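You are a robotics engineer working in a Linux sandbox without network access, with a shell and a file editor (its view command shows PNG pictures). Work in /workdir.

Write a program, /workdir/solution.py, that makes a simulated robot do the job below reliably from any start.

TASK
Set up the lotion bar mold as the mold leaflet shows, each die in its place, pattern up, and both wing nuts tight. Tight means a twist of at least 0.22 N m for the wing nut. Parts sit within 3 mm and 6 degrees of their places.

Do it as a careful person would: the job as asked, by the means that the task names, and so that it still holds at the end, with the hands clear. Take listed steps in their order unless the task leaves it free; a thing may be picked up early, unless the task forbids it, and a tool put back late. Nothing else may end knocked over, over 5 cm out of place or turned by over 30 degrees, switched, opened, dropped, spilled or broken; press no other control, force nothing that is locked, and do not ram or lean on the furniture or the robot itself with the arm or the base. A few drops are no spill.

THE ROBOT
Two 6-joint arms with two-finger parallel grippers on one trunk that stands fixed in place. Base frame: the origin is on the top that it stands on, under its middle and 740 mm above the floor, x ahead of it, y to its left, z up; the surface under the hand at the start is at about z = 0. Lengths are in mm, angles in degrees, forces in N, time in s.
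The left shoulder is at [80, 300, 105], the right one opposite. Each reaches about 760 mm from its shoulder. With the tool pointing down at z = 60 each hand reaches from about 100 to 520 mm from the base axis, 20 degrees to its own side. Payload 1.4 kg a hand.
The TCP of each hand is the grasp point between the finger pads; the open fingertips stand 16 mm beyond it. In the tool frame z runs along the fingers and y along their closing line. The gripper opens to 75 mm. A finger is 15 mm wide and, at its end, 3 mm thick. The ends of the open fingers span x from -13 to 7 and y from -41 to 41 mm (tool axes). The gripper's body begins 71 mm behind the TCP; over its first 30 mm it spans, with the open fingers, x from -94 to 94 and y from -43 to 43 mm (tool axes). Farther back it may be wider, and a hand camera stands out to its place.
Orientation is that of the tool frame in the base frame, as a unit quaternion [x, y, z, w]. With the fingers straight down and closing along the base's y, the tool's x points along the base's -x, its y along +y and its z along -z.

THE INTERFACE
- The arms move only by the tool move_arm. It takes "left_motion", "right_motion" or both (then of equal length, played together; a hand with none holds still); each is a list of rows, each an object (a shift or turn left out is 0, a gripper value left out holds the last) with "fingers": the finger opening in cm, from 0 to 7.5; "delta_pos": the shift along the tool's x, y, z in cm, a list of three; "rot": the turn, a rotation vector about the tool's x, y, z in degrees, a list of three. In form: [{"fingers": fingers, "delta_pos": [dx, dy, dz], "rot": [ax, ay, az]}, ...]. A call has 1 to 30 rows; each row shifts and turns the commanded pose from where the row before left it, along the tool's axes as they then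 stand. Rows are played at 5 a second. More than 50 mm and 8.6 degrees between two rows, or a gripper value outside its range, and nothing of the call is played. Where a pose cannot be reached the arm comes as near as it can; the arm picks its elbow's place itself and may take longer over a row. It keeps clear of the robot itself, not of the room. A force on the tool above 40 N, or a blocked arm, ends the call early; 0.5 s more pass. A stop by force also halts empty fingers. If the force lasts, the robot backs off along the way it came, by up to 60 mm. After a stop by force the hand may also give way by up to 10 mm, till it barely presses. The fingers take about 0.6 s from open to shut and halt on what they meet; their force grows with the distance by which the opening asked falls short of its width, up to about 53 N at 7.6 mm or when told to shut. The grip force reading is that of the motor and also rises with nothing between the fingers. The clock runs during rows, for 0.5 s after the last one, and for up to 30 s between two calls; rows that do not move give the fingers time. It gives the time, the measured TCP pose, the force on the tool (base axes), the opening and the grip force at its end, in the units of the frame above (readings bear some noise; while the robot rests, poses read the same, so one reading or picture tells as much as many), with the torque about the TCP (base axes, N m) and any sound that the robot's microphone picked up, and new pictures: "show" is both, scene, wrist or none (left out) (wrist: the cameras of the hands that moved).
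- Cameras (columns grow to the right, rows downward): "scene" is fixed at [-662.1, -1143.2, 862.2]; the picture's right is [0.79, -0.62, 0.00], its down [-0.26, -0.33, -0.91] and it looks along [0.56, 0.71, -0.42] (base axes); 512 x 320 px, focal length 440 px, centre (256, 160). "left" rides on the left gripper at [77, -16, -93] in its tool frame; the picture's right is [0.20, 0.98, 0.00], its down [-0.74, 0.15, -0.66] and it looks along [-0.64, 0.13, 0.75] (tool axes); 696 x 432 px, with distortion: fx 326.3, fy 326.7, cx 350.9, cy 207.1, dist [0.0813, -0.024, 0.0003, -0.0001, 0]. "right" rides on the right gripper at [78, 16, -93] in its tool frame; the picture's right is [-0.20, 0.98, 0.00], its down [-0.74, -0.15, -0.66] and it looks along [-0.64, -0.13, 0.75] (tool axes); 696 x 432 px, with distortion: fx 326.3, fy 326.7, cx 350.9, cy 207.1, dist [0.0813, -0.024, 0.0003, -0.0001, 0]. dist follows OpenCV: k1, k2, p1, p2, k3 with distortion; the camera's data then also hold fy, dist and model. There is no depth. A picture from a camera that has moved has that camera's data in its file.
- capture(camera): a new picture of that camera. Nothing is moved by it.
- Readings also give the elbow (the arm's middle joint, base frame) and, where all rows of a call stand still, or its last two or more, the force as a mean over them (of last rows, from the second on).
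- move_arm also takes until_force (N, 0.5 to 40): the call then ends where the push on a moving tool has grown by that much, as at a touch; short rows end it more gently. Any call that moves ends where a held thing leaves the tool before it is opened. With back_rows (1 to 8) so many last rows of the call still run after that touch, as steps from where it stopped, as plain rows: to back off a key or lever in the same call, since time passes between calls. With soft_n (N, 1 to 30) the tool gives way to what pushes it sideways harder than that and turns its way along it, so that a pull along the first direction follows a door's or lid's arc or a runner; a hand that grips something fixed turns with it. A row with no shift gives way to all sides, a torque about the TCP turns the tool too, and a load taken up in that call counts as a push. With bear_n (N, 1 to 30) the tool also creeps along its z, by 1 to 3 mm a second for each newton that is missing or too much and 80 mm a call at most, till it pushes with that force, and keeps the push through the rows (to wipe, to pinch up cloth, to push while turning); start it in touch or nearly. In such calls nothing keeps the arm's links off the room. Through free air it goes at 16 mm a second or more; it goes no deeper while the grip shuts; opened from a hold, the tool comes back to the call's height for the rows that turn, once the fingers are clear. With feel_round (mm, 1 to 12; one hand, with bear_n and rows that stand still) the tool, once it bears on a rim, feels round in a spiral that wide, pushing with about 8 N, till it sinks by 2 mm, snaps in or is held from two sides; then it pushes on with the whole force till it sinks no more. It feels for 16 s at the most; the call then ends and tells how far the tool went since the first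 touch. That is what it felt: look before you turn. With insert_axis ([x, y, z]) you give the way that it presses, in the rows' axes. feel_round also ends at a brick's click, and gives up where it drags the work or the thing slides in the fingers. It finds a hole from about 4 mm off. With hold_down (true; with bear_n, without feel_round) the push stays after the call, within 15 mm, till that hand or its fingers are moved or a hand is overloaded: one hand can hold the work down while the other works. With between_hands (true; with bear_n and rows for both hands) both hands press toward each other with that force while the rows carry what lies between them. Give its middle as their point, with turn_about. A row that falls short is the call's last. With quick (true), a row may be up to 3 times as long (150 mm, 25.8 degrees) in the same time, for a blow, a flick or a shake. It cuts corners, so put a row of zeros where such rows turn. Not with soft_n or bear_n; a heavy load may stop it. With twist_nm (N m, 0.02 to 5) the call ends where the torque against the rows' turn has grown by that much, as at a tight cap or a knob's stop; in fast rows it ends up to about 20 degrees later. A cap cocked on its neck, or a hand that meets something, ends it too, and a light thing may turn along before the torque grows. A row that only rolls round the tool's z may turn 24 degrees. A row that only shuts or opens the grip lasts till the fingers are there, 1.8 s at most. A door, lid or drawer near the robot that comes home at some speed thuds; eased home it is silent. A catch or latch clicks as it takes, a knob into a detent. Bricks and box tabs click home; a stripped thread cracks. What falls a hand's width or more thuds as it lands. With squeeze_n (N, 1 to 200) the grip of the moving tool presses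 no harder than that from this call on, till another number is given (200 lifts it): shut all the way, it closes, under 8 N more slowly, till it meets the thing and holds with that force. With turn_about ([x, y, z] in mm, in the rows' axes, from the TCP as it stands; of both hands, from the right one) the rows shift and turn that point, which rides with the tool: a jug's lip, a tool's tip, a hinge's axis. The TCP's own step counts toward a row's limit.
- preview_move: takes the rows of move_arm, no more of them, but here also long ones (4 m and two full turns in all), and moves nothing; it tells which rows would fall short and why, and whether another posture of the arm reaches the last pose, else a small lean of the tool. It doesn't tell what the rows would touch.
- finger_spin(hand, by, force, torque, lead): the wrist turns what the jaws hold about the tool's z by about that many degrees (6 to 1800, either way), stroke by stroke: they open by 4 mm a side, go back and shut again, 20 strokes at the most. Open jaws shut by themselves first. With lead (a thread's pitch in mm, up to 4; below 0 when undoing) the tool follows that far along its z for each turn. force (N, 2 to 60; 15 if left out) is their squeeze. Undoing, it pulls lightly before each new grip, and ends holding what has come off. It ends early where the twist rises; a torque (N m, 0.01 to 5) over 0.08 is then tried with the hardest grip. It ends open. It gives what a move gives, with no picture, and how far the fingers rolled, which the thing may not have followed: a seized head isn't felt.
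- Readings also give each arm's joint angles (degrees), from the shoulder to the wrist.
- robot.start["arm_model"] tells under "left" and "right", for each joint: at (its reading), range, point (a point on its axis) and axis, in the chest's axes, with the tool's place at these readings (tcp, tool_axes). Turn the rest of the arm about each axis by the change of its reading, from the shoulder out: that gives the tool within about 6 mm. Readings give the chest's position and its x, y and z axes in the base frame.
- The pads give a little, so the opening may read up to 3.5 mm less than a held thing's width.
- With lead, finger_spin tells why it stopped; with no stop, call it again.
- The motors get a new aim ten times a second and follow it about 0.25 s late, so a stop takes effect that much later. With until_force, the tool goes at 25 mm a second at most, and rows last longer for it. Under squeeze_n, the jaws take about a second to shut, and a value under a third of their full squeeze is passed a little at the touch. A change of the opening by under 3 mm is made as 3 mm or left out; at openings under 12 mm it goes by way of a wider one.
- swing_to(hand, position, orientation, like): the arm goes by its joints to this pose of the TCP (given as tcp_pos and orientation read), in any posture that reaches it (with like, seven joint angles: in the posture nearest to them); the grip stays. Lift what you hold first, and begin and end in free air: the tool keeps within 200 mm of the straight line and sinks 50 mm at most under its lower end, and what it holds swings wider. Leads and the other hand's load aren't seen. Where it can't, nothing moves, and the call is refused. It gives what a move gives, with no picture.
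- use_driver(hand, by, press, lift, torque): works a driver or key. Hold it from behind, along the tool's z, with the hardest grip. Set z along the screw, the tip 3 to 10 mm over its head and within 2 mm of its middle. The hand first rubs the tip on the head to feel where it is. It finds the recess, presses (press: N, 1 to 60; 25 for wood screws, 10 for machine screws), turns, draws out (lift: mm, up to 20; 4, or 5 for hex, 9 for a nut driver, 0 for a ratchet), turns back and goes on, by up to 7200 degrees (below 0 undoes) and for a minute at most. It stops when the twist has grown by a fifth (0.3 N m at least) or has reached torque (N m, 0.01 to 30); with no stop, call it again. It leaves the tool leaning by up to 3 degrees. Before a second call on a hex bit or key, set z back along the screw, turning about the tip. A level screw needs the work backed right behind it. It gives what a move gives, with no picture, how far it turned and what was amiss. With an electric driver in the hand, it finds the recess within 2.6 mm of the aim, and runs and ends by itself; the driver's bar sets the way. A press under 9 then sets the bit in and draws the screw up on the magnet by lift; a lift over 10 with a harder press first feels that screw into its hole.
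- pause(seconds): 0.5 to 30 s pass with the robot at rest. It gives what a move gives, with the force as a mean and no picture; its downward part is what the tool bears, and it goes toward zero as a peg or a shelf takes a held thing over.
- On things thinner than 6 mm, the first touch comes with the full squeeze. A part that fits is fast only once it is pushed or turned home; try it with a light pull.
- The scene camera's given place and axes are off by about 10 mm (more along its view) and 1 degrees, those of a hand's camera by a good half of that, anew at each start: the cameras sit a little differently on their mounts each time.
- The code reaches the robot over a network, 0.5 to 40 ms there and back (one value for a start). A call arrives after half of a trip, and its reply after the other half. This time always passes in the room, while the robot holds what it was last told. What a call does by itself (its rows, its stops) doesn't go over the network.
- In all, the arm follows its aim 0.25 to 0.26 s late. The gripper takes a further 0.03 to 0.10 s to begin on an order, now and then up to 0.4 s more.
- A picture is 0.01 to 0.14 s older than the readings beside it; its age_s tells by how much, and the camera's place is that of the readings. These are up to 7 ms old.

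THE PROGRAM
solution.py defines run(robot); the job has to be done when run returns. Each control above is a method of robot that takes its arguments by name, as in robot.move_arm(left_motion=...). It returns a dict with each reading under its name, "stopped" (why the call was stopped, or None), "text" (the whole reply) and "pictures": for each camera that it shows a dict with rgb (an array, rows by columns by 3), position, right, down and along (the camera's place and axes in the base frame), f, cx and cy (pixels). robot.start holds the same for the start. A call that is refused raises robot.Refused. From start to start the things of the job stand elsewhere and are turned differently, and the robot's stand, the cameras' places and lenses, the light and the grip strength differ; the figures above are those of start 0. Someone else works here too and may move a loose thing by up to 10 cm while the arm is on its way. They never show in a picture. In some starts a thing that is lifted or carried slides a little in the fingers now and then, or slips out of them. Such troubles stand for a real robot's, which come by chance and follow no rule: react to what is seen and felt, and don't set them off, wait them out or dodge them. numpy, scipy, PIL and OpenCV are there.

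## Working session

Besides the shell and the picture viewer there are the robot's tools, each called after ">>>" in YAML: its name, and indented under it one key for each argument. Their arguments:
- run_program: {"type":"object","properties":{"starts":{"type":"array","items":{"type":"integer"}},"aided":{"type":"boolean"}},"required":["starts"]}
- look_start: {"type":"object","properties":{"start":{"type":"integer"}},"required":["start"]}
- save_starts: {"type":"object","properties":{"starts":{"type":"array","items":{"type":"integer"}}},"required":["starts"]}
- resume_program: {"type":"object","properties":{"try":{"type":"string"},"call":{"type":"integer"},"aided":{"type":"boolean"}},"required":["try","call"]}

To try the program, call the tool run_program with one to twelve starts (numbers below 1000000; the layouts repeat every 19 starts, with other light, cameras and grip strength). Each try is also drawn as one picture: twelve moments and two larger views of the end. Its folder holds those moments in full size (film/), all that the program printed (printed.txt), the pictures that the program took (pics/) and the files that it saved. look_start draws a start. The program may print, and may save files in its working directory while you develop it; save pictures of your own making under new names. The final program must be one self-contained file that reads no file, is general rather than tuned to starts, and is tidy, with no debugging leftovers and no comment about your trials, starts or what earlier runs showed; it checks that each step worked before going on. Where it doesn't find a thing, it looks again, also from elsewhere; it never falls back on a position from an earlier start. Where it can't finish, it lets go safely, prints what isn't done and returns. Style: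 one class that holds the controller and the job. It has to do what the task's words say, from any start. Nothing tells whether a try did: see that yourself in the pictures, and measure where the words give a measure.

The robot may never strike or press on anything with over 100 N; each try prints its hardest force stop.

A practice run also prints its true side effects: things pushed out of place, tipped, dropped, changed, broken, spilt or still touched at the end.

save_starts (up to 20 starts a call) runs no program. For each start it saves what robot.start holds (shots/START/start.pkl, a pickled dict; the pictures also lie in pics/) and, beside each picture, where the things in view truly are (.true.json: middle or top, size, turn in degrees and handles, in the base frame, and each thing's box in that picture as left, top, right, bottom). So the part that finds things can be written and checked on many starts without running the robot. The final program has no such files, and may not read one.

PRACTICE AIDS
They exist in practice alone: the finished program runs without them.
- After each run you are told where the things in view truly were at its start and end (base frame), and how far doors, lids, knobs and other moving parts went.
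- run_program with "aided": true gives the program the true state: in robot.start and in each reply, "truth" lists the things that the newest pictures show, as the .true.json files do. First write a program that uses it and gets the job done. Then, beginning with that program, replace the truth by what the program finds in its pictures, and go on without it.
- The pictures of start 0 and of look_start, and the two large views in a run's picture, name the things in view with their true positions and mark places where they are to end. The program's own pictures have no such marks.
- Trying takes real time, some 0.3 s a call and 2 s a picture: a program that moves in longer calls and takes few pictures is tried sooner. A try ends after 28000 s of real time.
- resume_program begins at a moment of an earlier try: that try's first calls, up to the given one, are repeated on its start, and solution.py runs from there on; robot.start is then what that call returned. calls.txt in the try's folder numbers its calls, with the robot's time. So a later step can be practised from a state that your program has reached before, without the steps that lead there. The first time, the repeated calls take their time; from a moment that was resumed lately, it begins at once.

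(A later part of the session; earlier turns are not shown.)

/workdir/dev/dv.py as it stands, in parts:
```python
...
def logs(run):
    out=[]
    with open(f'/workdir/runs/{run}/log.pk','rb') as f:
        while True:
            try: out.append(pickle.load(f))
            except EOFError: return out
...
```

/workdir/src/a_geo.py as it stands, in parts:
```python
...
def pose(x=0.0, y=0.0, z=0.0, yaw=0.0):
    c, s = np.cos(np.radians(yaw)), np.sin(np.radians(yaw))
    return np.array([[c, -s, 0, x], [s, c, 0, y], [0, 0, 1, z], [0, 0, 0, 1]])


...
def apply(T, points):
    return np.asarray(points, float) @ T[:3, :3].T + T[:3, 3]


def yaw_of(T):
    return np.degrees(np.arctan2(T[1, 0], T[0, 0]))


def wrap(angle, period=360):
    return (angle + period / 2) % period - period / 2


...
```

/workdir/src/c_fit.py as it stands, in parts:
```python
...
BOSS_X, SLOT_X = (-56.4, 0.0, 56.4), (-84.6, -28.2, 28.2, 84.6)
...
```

>>> run_program:
  starts: [70,71,72,73,74,75,76,77,78,79]
  aided: true

```text
start 70: the program ran to its end; ended at 1407 s after 1098 calls; force stops 0; side effects: none; picture: runs/051_start70/film.png
truly, at the start (base frame, mm): mold plate middle [342.0, 95.0, 43.0], turned -39.0 degrees; honeycomb die middle [249.0, -224.0, 12.0], turned -86.0 degrees; flower die middle [255.0, -312.0, 12.0], turned -86.0 degrees; leaf die middle [243.0, -137.0, 12.0], turned -86.0 degrees; grooved side wall middle [247.0, 435.0, 28.0], turned -75.0 degrees; grooved side wall middle [315.0, 453.0, 28.0], turned -75.0 degrees; divider middle [402.0, -115.0, 25.0], turned -86.0 degrees; divider middle [407.0, -181.0, 25.0], turned -86.0 degrees; divider middle [411.0, -246.0, 25.0], turned -86.0 degrees; divider middle [416.0, -312.0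, 25.0], turned -86.0 degrees; clamp frame middle [402.0, 475.0, 19.0], turned -75.0 degrees; wing nut middle [321.0, -169.0, 16.0], turned -86.0 degrees; wing nut middle [327.0, -269.0, 16.0], turned -86.0 degrees; mold die tray middle [329.0, -219.0, 7.0], turned -86.0 degrees; mold wall tray middle [329.0, 456.0, 8.0], turned -75.0 degrees; mold leaflet middle [623.0, 322.0, 133.0], turned -88.0 degrees
truly, at the end (base frame, mm): mold plate middle [356.0, 160.0, 43.0], turned -110.0 degrees; honeycomb die middle [376.0, 213.0, 24.0], turned 70.0 degrees; flower die middle [356.0, 161.0, 24.0], turned 70.0 degrees; leaf die middle [337.0, 108.0, 24.0], turned -110.0 degrees; grooved side wall middle [334.0, 169.0, 34.0], turned -110.0 degrees; grooved side wall middle [379.0, 153.0, 34.0], turned 70.0 degrees; divider middle [386.0, 240.0, 37.0], turned 70.0 degrees; clamp frame middle [356.0, 161.0, 61.0], turned -110.0 degrees; wing nut middle [318.0, 57.0, 75.0], turned -71.0 degrees; wing nut middle [394.0, 264.0, 75.0], turned 81.0 degrees; mold die tray middle [329.0, -219.0, 7.0], turned -86.0 degrees; mold wall tray middle [329.0, 456.0, 8.0], turned -75.0 degrees; mold leaflet middle [623.0, 322.0, 133.0], turned -88.0 degrees; stick leaflet middle [637.0, -120.0, 133.0], turned -90.0 degrees
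The mold is set up and both wing nuts are tight.

start 71: the program ran to its end; ended at 1339 s after 1041 calls; force stops 0; side effects: none; picture: runs/051_start71/film.png
truly, at the start (base frame, mm): mold plate middle [319.0, 139.0, 43.0], turned -145.0 degrees; honeycomb die middle [279.0, -142.0, 12.0], turned -91.0 degrees; flower die middle [278.0, -230.0, 12.0], turned -91.0 degrees; grooved side wall middle [230.0, 424.0, 28.0], turned -73.0 degrees; grooved side wall middle [297.0, 444.0, 28.0], turned -73.0 degrees; divider middle [440.0, -44.0, 25.0], turned -91.0 degrees; divider middle [439.0, -110.0, 25.0], turned -91.0 degrees; divider middle [439.0, -176.0, 25.0], turned -91.0 degrees; divider middle [438.0, -242.0, 25.0], turned -91.0 degrees; clamp frame middle [383.0, 469.0, 19.0], turned -73.0 degrees; wing nut middle [354.0, -92.0, 16.0], turned -91.0 degrees; wing nut middle [353.0, -192.0, 16.0], turned -91.0 degrees; mold die tray middle [359.0, -142.0, 7.0], turned -91.0 degrees; mold wall tray middle [311.0, 448.0, 8.0], turned -73.0 degrees; mold leaflet middle [605.0, 450.0, 133.0], turned -89.0 degrees; stick leaflet middle [637.0, -70.0, 133.0], turned -90.0 degrees
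truly, at the end (base frame, mm): mold plate middle [303.0, 167.0, 43.0], turned -133.0 degrees; honeycomb die middle [341.0, 208.0, 24.0], turned 47.0 degrees; grooved side wall middle [286.0, 183.0, 34.0], turned -133.0 degrees; grooved side wall middle [320.0, 151.0, 34.0], turned 47.0 degrees; divider middle [360.0, 228.0, 37.0], turned 47.0 degrees; clamp frame middle [303.0, 168.0, 61.0], turned -133.0 degrees; wing nut middle [378.0, 247.0, 75.0], turned -113.0 degrees; mold wall tray middle [311.0, 448.0, 8.0], turned -73.0 degrees; mold die tray middle [359.0, -142.0, 7.0], turned -90.0 degrees; mold leaflet middle [605.0, 450.0, 133.0], turned -89.0 degrees; stick leaflet middle [637.0, -70.0, 133.0], turned -90.0 degrees
The mold is set up and both wing nuts are tight.

start 72: the program ran to its end; ended at 1333 s after 1063 calls; force stops 0; side effects: none; picture: runs/051_start72/film.png
truly, at the start (base frame, mm): mold plate middle [321.0, 138.0, 43.0], turned -158.0 degrees; honeycomb die middle [261.0, -230.0, 12.0], turned -101.0 degrees; flower die middle [244.0, -316.0, 12.0], turned -101.0 degrees; leaf die middle [278.0, -143.0, 12.0], turned -101.0 degrees; grooved side wall middle [240.0, 458.0, 28.0], turned -94.0 degrees; grooved side wall middle [310.0, 453.0, 28.0], turned -94.0 degrees; divider middle [437.0, -163.0, 25.0], turned -101.0 degrees; divider middle [425.0, -228.0, 25.0], turned -101.0 degrees; divider middle [412.0, -293.0, 25.0], turned -101.0 degrees; divider middle [399.0, -358.0, 25.0], turned -101.0 degrees; clamp frame middle [400.0, 448.0, 19.0], turned -94.0 degrees; wing nut middle [345.0, -195.0, 16.0], turned -101.0 degrees; wing nut middle [325.0, -293.0, 16.0], turned -101.0 degrees; mold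 die tray middle [340.0, -245.0, 7.0], turned -101.0 degrees; mold leaflet middle [597.0, 361.0, 133.0], turned -91.0 degrees; mold wall tray middle [325.0, 452.0, 8.0], turned -94.0 degrees
truly, at the end (base frame, mm): mold plate middle [322.0, 155.0, 43.0], turned -129.0 degrees; honeycomb die middle [357.0, 198.0, 24.0], turned -129.0 degrees; flower die middle [322.0, 155.0, 24.0], turned 50.0 degrees; leaf die middle [286.0, 112.0, 24.0], turned 50.0 degrees; grooved side wall middle [304.0, 170.0, 34.0], turned -129.0 degrees; grooved side wall middle [340.0, 140.0, 34.0], turned 51.0 degrees; divider middle [375.0, 220.0, 37.0], turned 50.0 degrees; clamp frame middle [322.0, 156.0, 61.0], turned -129.0 degrees; wing nut middle [252.0, 70.0, 75.0], turned -88.0 degrees; wing nut middle [392.0, 240.0, 75.0], turned -120.0 degrees; mold die tray middle [340.0, -245.0, 7.0], turned -101.0 degrees; mold wall tray middle [325.0, 452.0, 8.0], turned -94.0 degrees; mold leaflet middle [597.0, 361.0, 133.0], turned -91.0 degrees; stick leaflet middle [637.0, -120.0, 133.0], turned -90.0 degrees
The mold is set up and both wing nuts are tight.

start 73: the program ran to its end; ended at 1404 s after 1086 calls; force stops 0; side effects: none; picture: runs/051_start73/film.png
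truly, at the start (base frame, mm): mold plate middle [295.0, 107.0, 43.0], turned 170.0 degrees; honeycomb die middle [283.0, -236.0, 12.0], turned -99.0 degrees; flower die middle [270.0, -323.0, 12.0], turned -99.0 degrees; leaf die middle [296.0, -149.0, 12.0], turned -99.0 degrees; grooved side wall middle [280.0, 420.0, 28.0], turned -91.0 degrees; grooved side wall middle [350.0, 420.0, 28.0], turned -91.0 degrees; divider middle [456.0, -162.0, 25.0], turned -99.0 degrees; divider middle [446.0, -227.0, 25.0], turned -99.0 degrees; divider middle [436.0, -292.0, 25.0], turned -99.0 degrees; divider middle [426.0, -358.0, 25.0], turned -99.0 degrees; clamp frame middle [440.0, 419.0, 19.0], turned -91.0 degrees; wing nut middle [365.0, -198.0, 16.0], turned -99.0 degrees; wing nut middle [350.0, -297.0, 16.0], turned -99.0 degrees; mold die tray middle [362.0, -248.0, 7.0], turned -99.0 degrees; mold wall tray middle [365.0, 419.0, 8.0], turned -91.0 degrees; mold leaflet middle [623.0, 330.0, 133.0], turned -89.0 degrees
truly, at the end (base frame, mm): mold plate middle [331.0, 126.0, 43.0], turned -129.0 degrees; honeycomb die middle [366.0, 169.0, 24.0], turned 51.0 degrees; flower die middle [331.0, 126.0, 24.0], turned -129.0 degrees; leaf die middle [296.0, 82.0, 24.0], turned -129.0 degrees; grooved side wall middle [313.0, 140.0, 34.0], turned -129.0 degrees; grooved side wall middle [349.0, 111.0, 34.0], turned 51.0 degrees; divider middle [384.0, 191.0, 37.0], turned 51.0 degrees; clamp frame middle [331.0, 126.0, 61.0], turned -129.0 degrees; wing nut middle [262.0, 40.0, 75.0], turned -90.0 degrees; wing nut middle [401.0, 211.0, 75.0], turned -101.0 degrees; mold die tray middle [362.0, -248.0, 7.0], turned -99.0 degrees; mold wall tray middle [365.0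, 419.0, 8.0], turned -91.0 degrees; mold leaflet middle [623.0, 330.0, 133.0], turned -89.0 degrees; stick leaflet middle [637.0, -120.0, 133.0], turned -90.0 degrees
The mold is set up and both wing nuts are tight.

start 74: the program ran to its end; ended at 1309 s after 1023 calls; force stops 0; side effects: none; picture: runs/051_start74/film.png
truly, at the start (base frame, mm): mold plate middle [358.0, 201.0, 43.0], turned -64.0 degrees; honeycomb die middle [243.0, -110.0, 12.0], turned -91.0 degrees; flower die middle [243.0, -198.0, 12.0], turned -91.0 degrees; leaf die middle [244.0, -22.0, 12.0], turned -91.0 degrees; grooved side wall middle [219.0, 577.0, 28.0], turned -105.0 degrees; grooved side wall middle [287.0, 559.0, 28.0], turned -105.0 degrees; divider middle [404.0, -78.0, 25.0], turned -91.0 degrees; divider middle [403.0, -144.0, 25.0], turned -91.0 degrees; divider middle [403.0, -210.0, 25.0], turned -91.0 degrees; clamp frame middle [374.0, 535.0, 19.0], turned -105.0 degrees; wing nut middle [319.0, -61.0, 16.0], turned -91.0 degrees; wing nut middle [318.0, -161.0, 16.0], turned -91.0 degrees; mold die tray middle [323.0, -111.0, 7.0], turned -91.0 degrees; mold leaflet middle [615.0, 459.0, 133.0], turned -88.0 degrees; mold wall tray middle [301.0, 555.0, 8.0], turned -105.0 degrees; stick leaflet middle [637.0, -20.0, 133.0], turned -90.0 degrees
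truly, at the end (base frame, mm): mold plate middle [378.0, 224.0, 43.0], turned -100.0 degrees; honeycomb die middle [388.0, 280.0, 24.0], turned 79.0 degrees; grooved side wall middle [355.0, 229.0, 34.0], turned -100.0 degrees; grooved side wall middle [401.0, 220.0, 34.0], turned 79.0 degrees; divider middle [393.0, 307.0, 37.0], turned 80.0 degrees; clamp frame middle [378.0, 225.0, 61.0], turned -100.0 degrees; wing nut middle [398.0, 332.0, 75.0], turned -74.0 degrees; mold die tray middle [323.0, -111.0, 7.0], turned -91.0 degrees; mold wall tray middle [301.0, 555.0, 8.0], turned -105.0 degrees; mold leaflet middle [615.0, 459.0, 133.0], turned -88.0 degrees; stick leaflet middle [637.0, -20.0, 133.0], turned -90.0 degrees
The mold is set up and both wing nuts are tight.

start 75: the program ran to its end; ended at 1416 s after 1124 calls; force stops 0; side effects: none; picture: runs/051_start75/film.png
truly, at the start (base frame, mm): mold plate middle [321.0, 110.0, 43.0], turned -157.0 degrees; honeycomb die middle [246.0, -164.0, 12.0], turned -93.0 degrees; flower die middle [242.0, -252.0, 12.0], turned -93.0 degrees; leaf die middle [250.0, -76.0, 12.0], turned -93.0 degrees; grooved side wall middle [257.0, 423.0, 28.0], turned -100.0 degrees; grooved side wall middle [326.0, 411.0, 28.0], turned -100.0 degrees; divider middle [410.0, -73.0, 25.0], turned -93.0 degrees; divider middle [407.0, -138.0, 25.0], turned -93.0 degrees; divider middle [404.0, -204.0, 25.0], turned -93.0 degrees; divider middle [401.0, -270.0, 25.0], turned -93.0 degrees; clamp frame middle [415.0, 395.0, 19.0], turned -100.0 degrees; wing nut middle [323.0, -117.0, 16.0], turned -93.0 degrees; wing nut middle [318.0, -217.0, 16.0], turned -93.0 degrees; mold wall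 tray middle [341.0, 408.0, 8.0], turned -100.0 degrees; mold die tray middle [326.0, -168.0, 7.0], turned -93.0 degrees; mold leaflet middle [630.0, 339.0, 133.0], turned -89.0 degrees
truly, at the end (base frame, mm): mold plate middle [319.0, 133.0, 43.0], turned -147.0 degrees; honeycomb die middle [365.0, 164.0, 24.0], turned 34.0 degrees; flower die middle [318.0, 133.0, 24.0], turned 33.0 degrees; leaf die middle [272.0, 102.0, 24.0], turned 34.0 degrees; grooved side wall middle [331.0, 113.0, 34.0], turned 33.0 degrees; grooved side wall middle [305.0, 152.0, 34.0], turned -147.0 degrees; divider middle [294.0, 117.0, 37.0], turned 33.0 degrees; divider middle [342.0, 148.0, 37.0], turned 33.0 degrees; divider middle [388.0, 179.0, 37.0], turned 34.0 degrees; clamp frame middle [319.0, 134.0, 61.0], turned -146.0 degrees; wing nut middle [227.0, 72.0, 75.0], turned -110.0 degrees; wing nut middle [410.0, 194.0, 75.0], turned -126.0 degrees; mold wall tray middle [341.0, 408.0, 8.0], turned -100.0 degrees; mold die tray middle [326.0, -168.0, 7.0], turned -93.0 degrees; mold leaflet middle [630.0, 339.0, 133.0], turned -89.0 degrees; stick leaflet middle [637.0, -120.0, 133.0], turned -90.0 degrees
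The mold is set up and both wing nuts are tight.

start 76: the program ran to its end; ended at 1376 s after 1085 calls; force stops 0; side effects: none; picture: runs/051_start76/film.png
truly, at the start (base frame, mm): mold plate middle [310.0, 244.0, 43.0], turned -21.0 degrees; honeycomb die middle [242.0, -175.0, 12.0], turned -74.0 degrees; flower die middle [266.0, -259.0, 12.0], turned -74.0 degrees; leaf die middle [218.0, -90.0, 12.0], turned -74.0 degrees; grooved side wall middle [251.0, 583.0, 28.0], turned -112.0 degrees; grooved side wall middle [316.0, 557.0, 28.0], turned -112.0 degrees; divider middle [369.0, -36.0, 25.0], turned -74.0 degrees; divider middle [387.0, -99.0, 25.0], turned -74.0 degrees; divider middle [405.0, -163.0, 25.0], turned -74.0 degrees; divider middle [423.0, -226.0, 25.0], turned -74.0 degrees; clamp frame middle [400.0, 523.0, 19.0], turned -112.0 degrees; wing nut middle [300.0, -106.0, 16.0], turned -74.0 degrees; mold die tray middle [319.0, -153.0, 7.0], turned -74.0 degrees; mold wall tray middle [330.0, 552.0, 8.0], turned -112.0 degrees; mold leaflet middle [625.0, 495.0, 133.0], turned -90.0 degrees; stick leaflet middle [637.0, -20.0, 133.0], turned -90.0 degrees
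truly, at the end (base frame, mm): mold plate middle [281.0, 215.0, 43.0], turned 61.0 degrees; honeycomb die middle [253.0, 166.0, 24.0], turned 61.0 degrees; flower die middle [280.0, 215.0, 24.0], turned -119.0 degrees; leaf die middle [308.0, 264.0, 24.0], turned 61.0 degrees; grooved side wall middle [260.0, 227.0, 34.0], turned -119.0 degrees; grooved side wall middle [301.0, 203.0, 34.0], turned 61.0 degrees; divider middle [267.0, 191.0, 37.0], turned 61.0 degrees; divider middle [240.0, 141.0, 37.0], turned 61.0 degrees; clamp frame middle [280.0, 215.0, 61.0], turned -119.0 degrees; wing nut middle [334.0, 311.0, 75.0], turned -87.0 degrees; wing nut middle [228.0, 119.0, 75.0], turned 89.0 degrees; mold die tray middle [318.0, -152.0, 7.0], turned -74.0 degrees; mold wall tray middle [330.0, 552.0, 8.0], turned -112.0 degrees; mold leaflet middle [625.0, 495.0, 133.0], turned -90.0 degrees
The mold is set up and both wing nuts are tight.

start 77: the program ran to its end; ended at 1324 s after 1031 calls; force stops 0; side effects: none; picture: runs/051_start77/film.png
truly, at the start (base frame, mm): mold plate middle [293.0, 201.0, 43.0], turned 55.0 degrees; honeycomb die middle [230.0, -126.0, 12.0], turned -85.0 degrees; flower die middle [238.0, -213.0, 12.0], turned -85.0 degrees; leaf die middle [222.0, -38.0, 12.0], turned -85.0 degrees; grooved side wall middle [290.0, 531.0, 28.0], turned -86.0 degrees; grooved side wall middle [360.0, 536.0, 28.0], turned -86.0 degrees; divider middle [380.0, -13.0, 25.0], turned -85.0 degrees; divider middle [386.0, -78.0, 25.0], turned -85.0 degrees; divider middle [392.0, -144.0, 25.0], turned -85.0 degrees; divider middle [398.0, -210.0, 25.0], turned -85.0 degrees; clamp frame middle [450.0, 543.0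, 19.0], turned -86.0 degrees; wing nut middle [300.0, -69.0, 16.0], turned -85.0 degrees; wing nut middle [309.0, -169.0, 16.0], turned -85.0 degrees; mold die tray middle [309.0, -118.0, 7.0], turned -85.0 degrees; mold leaflet middle [637.0, 430.0, 133.0], turned -90.0 degrees; mold wall tray middle [375.0, 537.0, 8.0], turned -86.0 degrees
truly, at the end (base frame, mm): mold plate middle [292.0, 201.0, 43.0], turned 53.0 degrees; honeycomb die middle [258.0, 157.0, 24.0], turned -127.0 degrees; flower die middle [291.0, 201.0, 24.0], turned 53.0 degrees; leaf die middle [324.0, 246.0, 24.0], turned 53.0 degrees; grooved side wall middle [311.0, 187.0, 34.0], turned 53.0 degrees; grooved side wall middle [272.0, 215.0, 34.0], turned -127.0 degrees; divider middle [308.0, 224.0, 37.0], turned 54.0 degrees; divider middle [275.0, 179.0, 37.0], turned 54.0 degrees; divider middle [342.0, 269.0, 37.0], turned 53.0 degrees; divider middle [242.0, 134.0, 37.0], turned 54.0 degrees; clamp frame middle [291.0, 202.0, 61.0], turned -127.0 degrees; wing nut middle [357.0, 290.0, 75.0], turned -91.0 degrees; wing nut middle [226.0, 113.0, 75.0], turned -99.0 degrees; mold die tray middle [310.0, -118.0, 7.0], turned -85.0 degrees; mold wall tray middle [375.0, 537.0, 8.0], turned -86.0 degrees; mold leaflet middle [637.0, 430.0, 133.0], turned -90.0 degrees
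The mold is set up and both wing nuts are tight.

start 78: the program ran to its end; ended at 1401 s after 1130 calls; force stops 0; side effects: none; picture: runs/051_start78/film.png
truly, at the start (base frame, mm): mold plate middle [371.0, 74.0, 43.0], turned 169.0 degrees; honeycomb die middle [238.0, -203.0, 12.0], turned -104.0 degrees; flower die middle [216.0, -288.0, 12.0], turned -104.0 degrees; leaf die middle [259.0, -118.0, 12.0], turned -104.0 degrees; grooved side wall middle [249.0, 430.0, 28.0], turned -91.0 degrees; grooved side wall middle [319.0, 429.0, 28.0], turned -91.0 degrees; divider middle [417.0, -147.0, 25.0], turned -104.0 degrees; divider middle [401.0, -211.0, 25.0], turned -104.0 degrees; divider middle [384.0, -275.0, 25.0], turned -104.0 degrees; divider middle [368.0, -339.0, 25.0], turned -104.0 degrees; clamp frame middle [409.0, 427.0, 19.0], turned -91.0 degrees; wing nut middle [323.0, -173.0, 16.0], turned -104.0 degrees; wing nut middle [298.0, -270.0, 16.0], turned -104.0 degrees; mold die tray middle [315.0, -223.0, 7.0], turned -104.0 degrees; mold wall tray middle [334.0, 429.0, 8.0], turned -91.0 degrees; mold leaflet middle [629.0, 339.0, 133.0], turned -90.0 degrees
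truly, at the end (base frame, mm): mold plate middle [352.0, 137.0, 43.0], turned -128.0 degrees; honeycomb die middle [387.0, 181.0, 24.0], turned 52.0 degrees; flower die middle [353.0, 138.0, 24.0], turned -128.0 degrees; leaf die middle [318.0, 93.0, 24.0], turned -128.0 degrees; grooved side wall middle [371.0, 123.0, 34.0], turned 52.0 degrees; grooved side wall middle [334.0, 152.0, 34.0], turned -128.0 degrees; divider middle [404.0, 204.0, 37.0], turned 52.0 degrees; clamp frame middle [353.0, 138.0, 61.0], turned -128.0 degrees; wing nut middle [285.0, 51.0, 75.0], turned -106.0 degrees; wing nut middle [420.0, 224.0, 75.0], turned -106.0 degrees; mold die tray middle [315.0, -223.0, 7.0], turned -104.0 degrees; mold wall tray middle [334.0, 429.0, 8.0], turned -91.0 degrees; mold leaflet middle [629.0, 339.0, 133.0], turned -90.0 degrees; stick leaflet middle [637.0, -120.0, 133.0], turned -90.0 degrees
The mold is set up and both wing nuts are tight.

start 79: the program ran to its end; ended at 1343 s after 1065 calls; force stops 0; side effects: none; picture: runs/051_start79/film.png
truly, at the start (base frame, mm): mold plate middle [334.0, 129.0, 43.0], turned 22.0 degrees; honeycomb die middle [219.0, -239.0, 12.0], turned -89.0 degrees; flower die middle [221.0, -327.0, 12.0], turned -89.0 degrees; leaf die middle [217.0, -151.0, 12.0], turned -89.0 degrees; grooved side wall middle [260.0, 481.0, 28.0], turned -108.0 degrees; grooved side wall middle [326.0, 459.0, 28.0], turned -108.0 degrees; divider middle [377.0, -137.0, 25.0], turned -89.0 degrees; divider middle [378.0, -203.0, 25.0], turned -89.0 degrees; divider middle [380.0, -269.0, 25.0], turned -89.0 degrees; divider middle [381.0, -335.0, 25.0], turned -89.0 degrees; clamp frame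 middle [411.0, 431.0, 19.0], turned -108.0 degrees; wing nut middle [293.0, -187.0, 16.0], turned -89.0 degrees; wing nut middle [295.0, -287.0, 16.0], turned -89.0 degrees; mold die tray middle [299.0, -237.0, 7.0], turned -89.0 degrees; mold wall tray middle [340.0, 454.0, 8.0], turned -108.0 degrees; mold leaflet middle [637.0, 330.0, 133.0], turned -90.0 degrees
truly, at the end (base frame, mm): mold plate middle [323.0, 132.0, 43.0], turned 49.0 degrees; honeycomb die middle [286.0, 90.0, 24.0], turned 49.0 degrees; flower die middle [323.0, 132.0, 24.0], turned 49.0 degrees; leaf die middle [359.0, 175.0, 24.0], turned 49.0 degrees; grooved side wall middle [341.0, 117.0, 34.0], turned 49.0 degrees; grooved side wall middle [305.0, 148.0, 34.0], turned -131.0 degrees; divider middle [268.0, 69.0, 37.0], turned 49.0 degrees; divider middle [305.0, 111.0, 37.0], turned 49.0 degrees; clamp frame middle [322.0, 132.0, 61.0], turned -131.0 degrees; wing nut middle [395.0, 215.0, 75.0], turned -96.0 degrees; wing nut middle [251.0, 49.0, 75.0], turned -103.0 degrees; mold die tray middle [299.0, -237.0, 7.0], turned -89.0 degrees; mold wall tray middle [340.0, 454.0, 8.0], turned -108.0 degrees; mold leaflet middle [637.0, 330.0, 133.0], turned -90.0 degrees; stick leaflet middle [637.0, -120.0, 133.0], turned -90.0 degrees
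The mold is set up and both wing nuts are tight.
```

```bash
cd /workdir/dev && cat q7.py && python3 q7.py $(cd ../runs; ls -d 051_*) ; cd ..; grep "TROUBLE\|LEANING\|STRAY\|HALT.*force\|Traceback" runs/051_*/dev.txt | cut -c1-200
```

```text
from rp import *
import collections,re
for run in sys.argv[1:]:
    snd=[];fm=0
    for d in logs(run):
        for k in d:
            if 'sound' in k or 'heard' in k: snd.append((d['n'],d[k]))
        if 'left_contact_force' in d: fm=max(fm,norm(d['left_contact_force']),norm(d['right_contact_force']))
    t=open(f'/workdir/runs/{run}/dev.txt').read()
    tw=[]
    for part in t.split('TIGHTEN')[1:]:
        ls=[l.split() for l in part.split('\n') if l.startswith('  turned 1.5')]
        tw.append((len(ls),float(ls[0][3]),float(ls[-1][3])))
    print(run,'Fmax',round(fm),'taps',t.count('  tap '),tw,snd)
051_start70 Fmax 23 taps 14 [(15, 0.31, 0.56), (15, 0.16, 0.67), (10, 0.15, 0.76)] []
051_start71 Fmax 16 taps 14 [(25, 0.24, 0.75), (10, 0.22, 0.8), (7, 0.31, 0.85)] []
051_start72 Fmax 19 taps 14 [(20, 0.17, 0.69), (7, 0.22, 0.81), (5, 0.25, 0.86)] []
051_start73 Fmax 18 taps 13 [(9, 0.21, 0.69), (10, 0.32, 0.75), (7, 0.31, 0.81)] []
051_start74 Fmax 18 taps 15 [(17, 0.27, 0.67), (8, 0.35, 0.81), (5, 0.3, 0.92)] []
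051_start75 Fmax 16 taps 15 [(15, 0.18, 0.64), (12, 0.18, 0.85), (8, 0.39, 0.85)] []
051_start76 Fmax 23 taps 13 [(10, 0.18, 0.6), (5, 0.27, 0.67), (5, 0.27, 0.83)] []
051_start77 Fmax 25 taps 14 [(11, 0.21, 0.69), (10, 0.24, 0.8), (6, 0.12, 0.87)] []
051_start78 Fmax 16 taps 14 [(27, 0.23, 0.84), (16, 0.18, 0.71), (6, 0.28, 0.82)] []
051_start79 Fmax 20 taps 14 [(11, 0.23, 0.65), (7, 0.32, 0.89), (6, 0.26, 0.88)] []
```

```bash
cd /workdir/dev && cat > chk.py <<'E'
from rp import *
SE={'honeycomb die':[(-56.4,0,24,0)],'flower die':[(0,0,24,0)],'leaf die':[(56.4,0,24,0)],'grooved side wall':[(0,-23.5,34,0),(0,23.5,34,180)],
'divider':[(x,0,37,0) for x in SLOT_X],'clamp frame':[(0,0,61,0)],'wing nut':[(-110,0,75,0),(110,0,75,0)]}
for run in sys.argv[1:]:
    last={};P=None;hard=0
    for d in logs(run):
        tr=d.get('truth',[])
        pl=[t for t in tr if t['name']=='mold plate']
        if not pl: continue
        P=pose(*pl[0]['centre'][:2],0,pl[0]['yaw'])
        for t in tr:
            for k,s in enumerate(SE.get(t['name'],[])):
                e=apply(inv(P),t['centre'])-s[:3]
                if norm(e[:2])<12: last[t['name'],k]=(e,wrap(t['yaw']-yaw_of(P)-s[3],360 if 'wall' in t['name'] else 180),t['tilt'],d['n'])
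    worst=max(norm(v[0]) for v in last.values()); 
    print(run,len(last),'worst mm',round(worst,1),[k for k,v in last.items() if norm(v[0])==worst][0],'yaw',max(abs(round(v[1])) for k,v in last.items() if k[0] not in('wing nut','grooved side wall','divider')),'div',[round(v[1]) for k,v in last.items() if k[0]=='divider'],'walls',[round(v[1]) for k,v in last.items() if 'wall' in k[0]],'tilt',max(v[2] for v in last.values()))
E
python3 chk.py $(cd ../runs; ls -d 051_*)
```

```text
051_start70 12 worst mm 1.5 ('divider', 3) yaw 0 div [0, 0, 0, 0] walls [0, 0] tilt 0
051_start71 12 worst mm 1.1 ('divider', 0) yaw 0 div [0, -1, 0, 0] walls [0, 0] tilt 0
051_start72 12 worst mm 1.0 ('clamp frame', 0) yaw 1 div [-1, -1, 0, 0] walls [0, 0] tilt 0
051_start73 12 worst mm 1.0 ('honeycomb die', 0) yaw 0 div [0, 0, 0, 0] walls [0, 0] tilt 0
051_start74 12 worst mm 1.9 ('divider', 3) yaw 1 div [0, 0, 0, 0] walls [0, -1] tilt 0
051_start75 12 worst mm 2.0 ('divider', 0) yaw 1 div [1, 0, 0, 1] walls [0, 0] tilt 0
051_start76 12 worst mm 1.0 ('flower die', 0) yaw 0 div [0, 0, 0, -1] walls [0, 0] tilt 0
051_start77 12 worst mm 1.9 ('leaf die', 0) yaw 0 div [1, 1, 1, 0] walls [0, 0] tilt 0
051_start78 12 worst mm 1.7 ('divider', 3) yaw 0 div [0, 0, 0, 0] walls [0, 0] tilt 0
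051_start79 12 worst mm 1.1 ('leaf die', 0) yaw 0 div [0, 0, 0, 0] walls [0, 0] tilt 0
```

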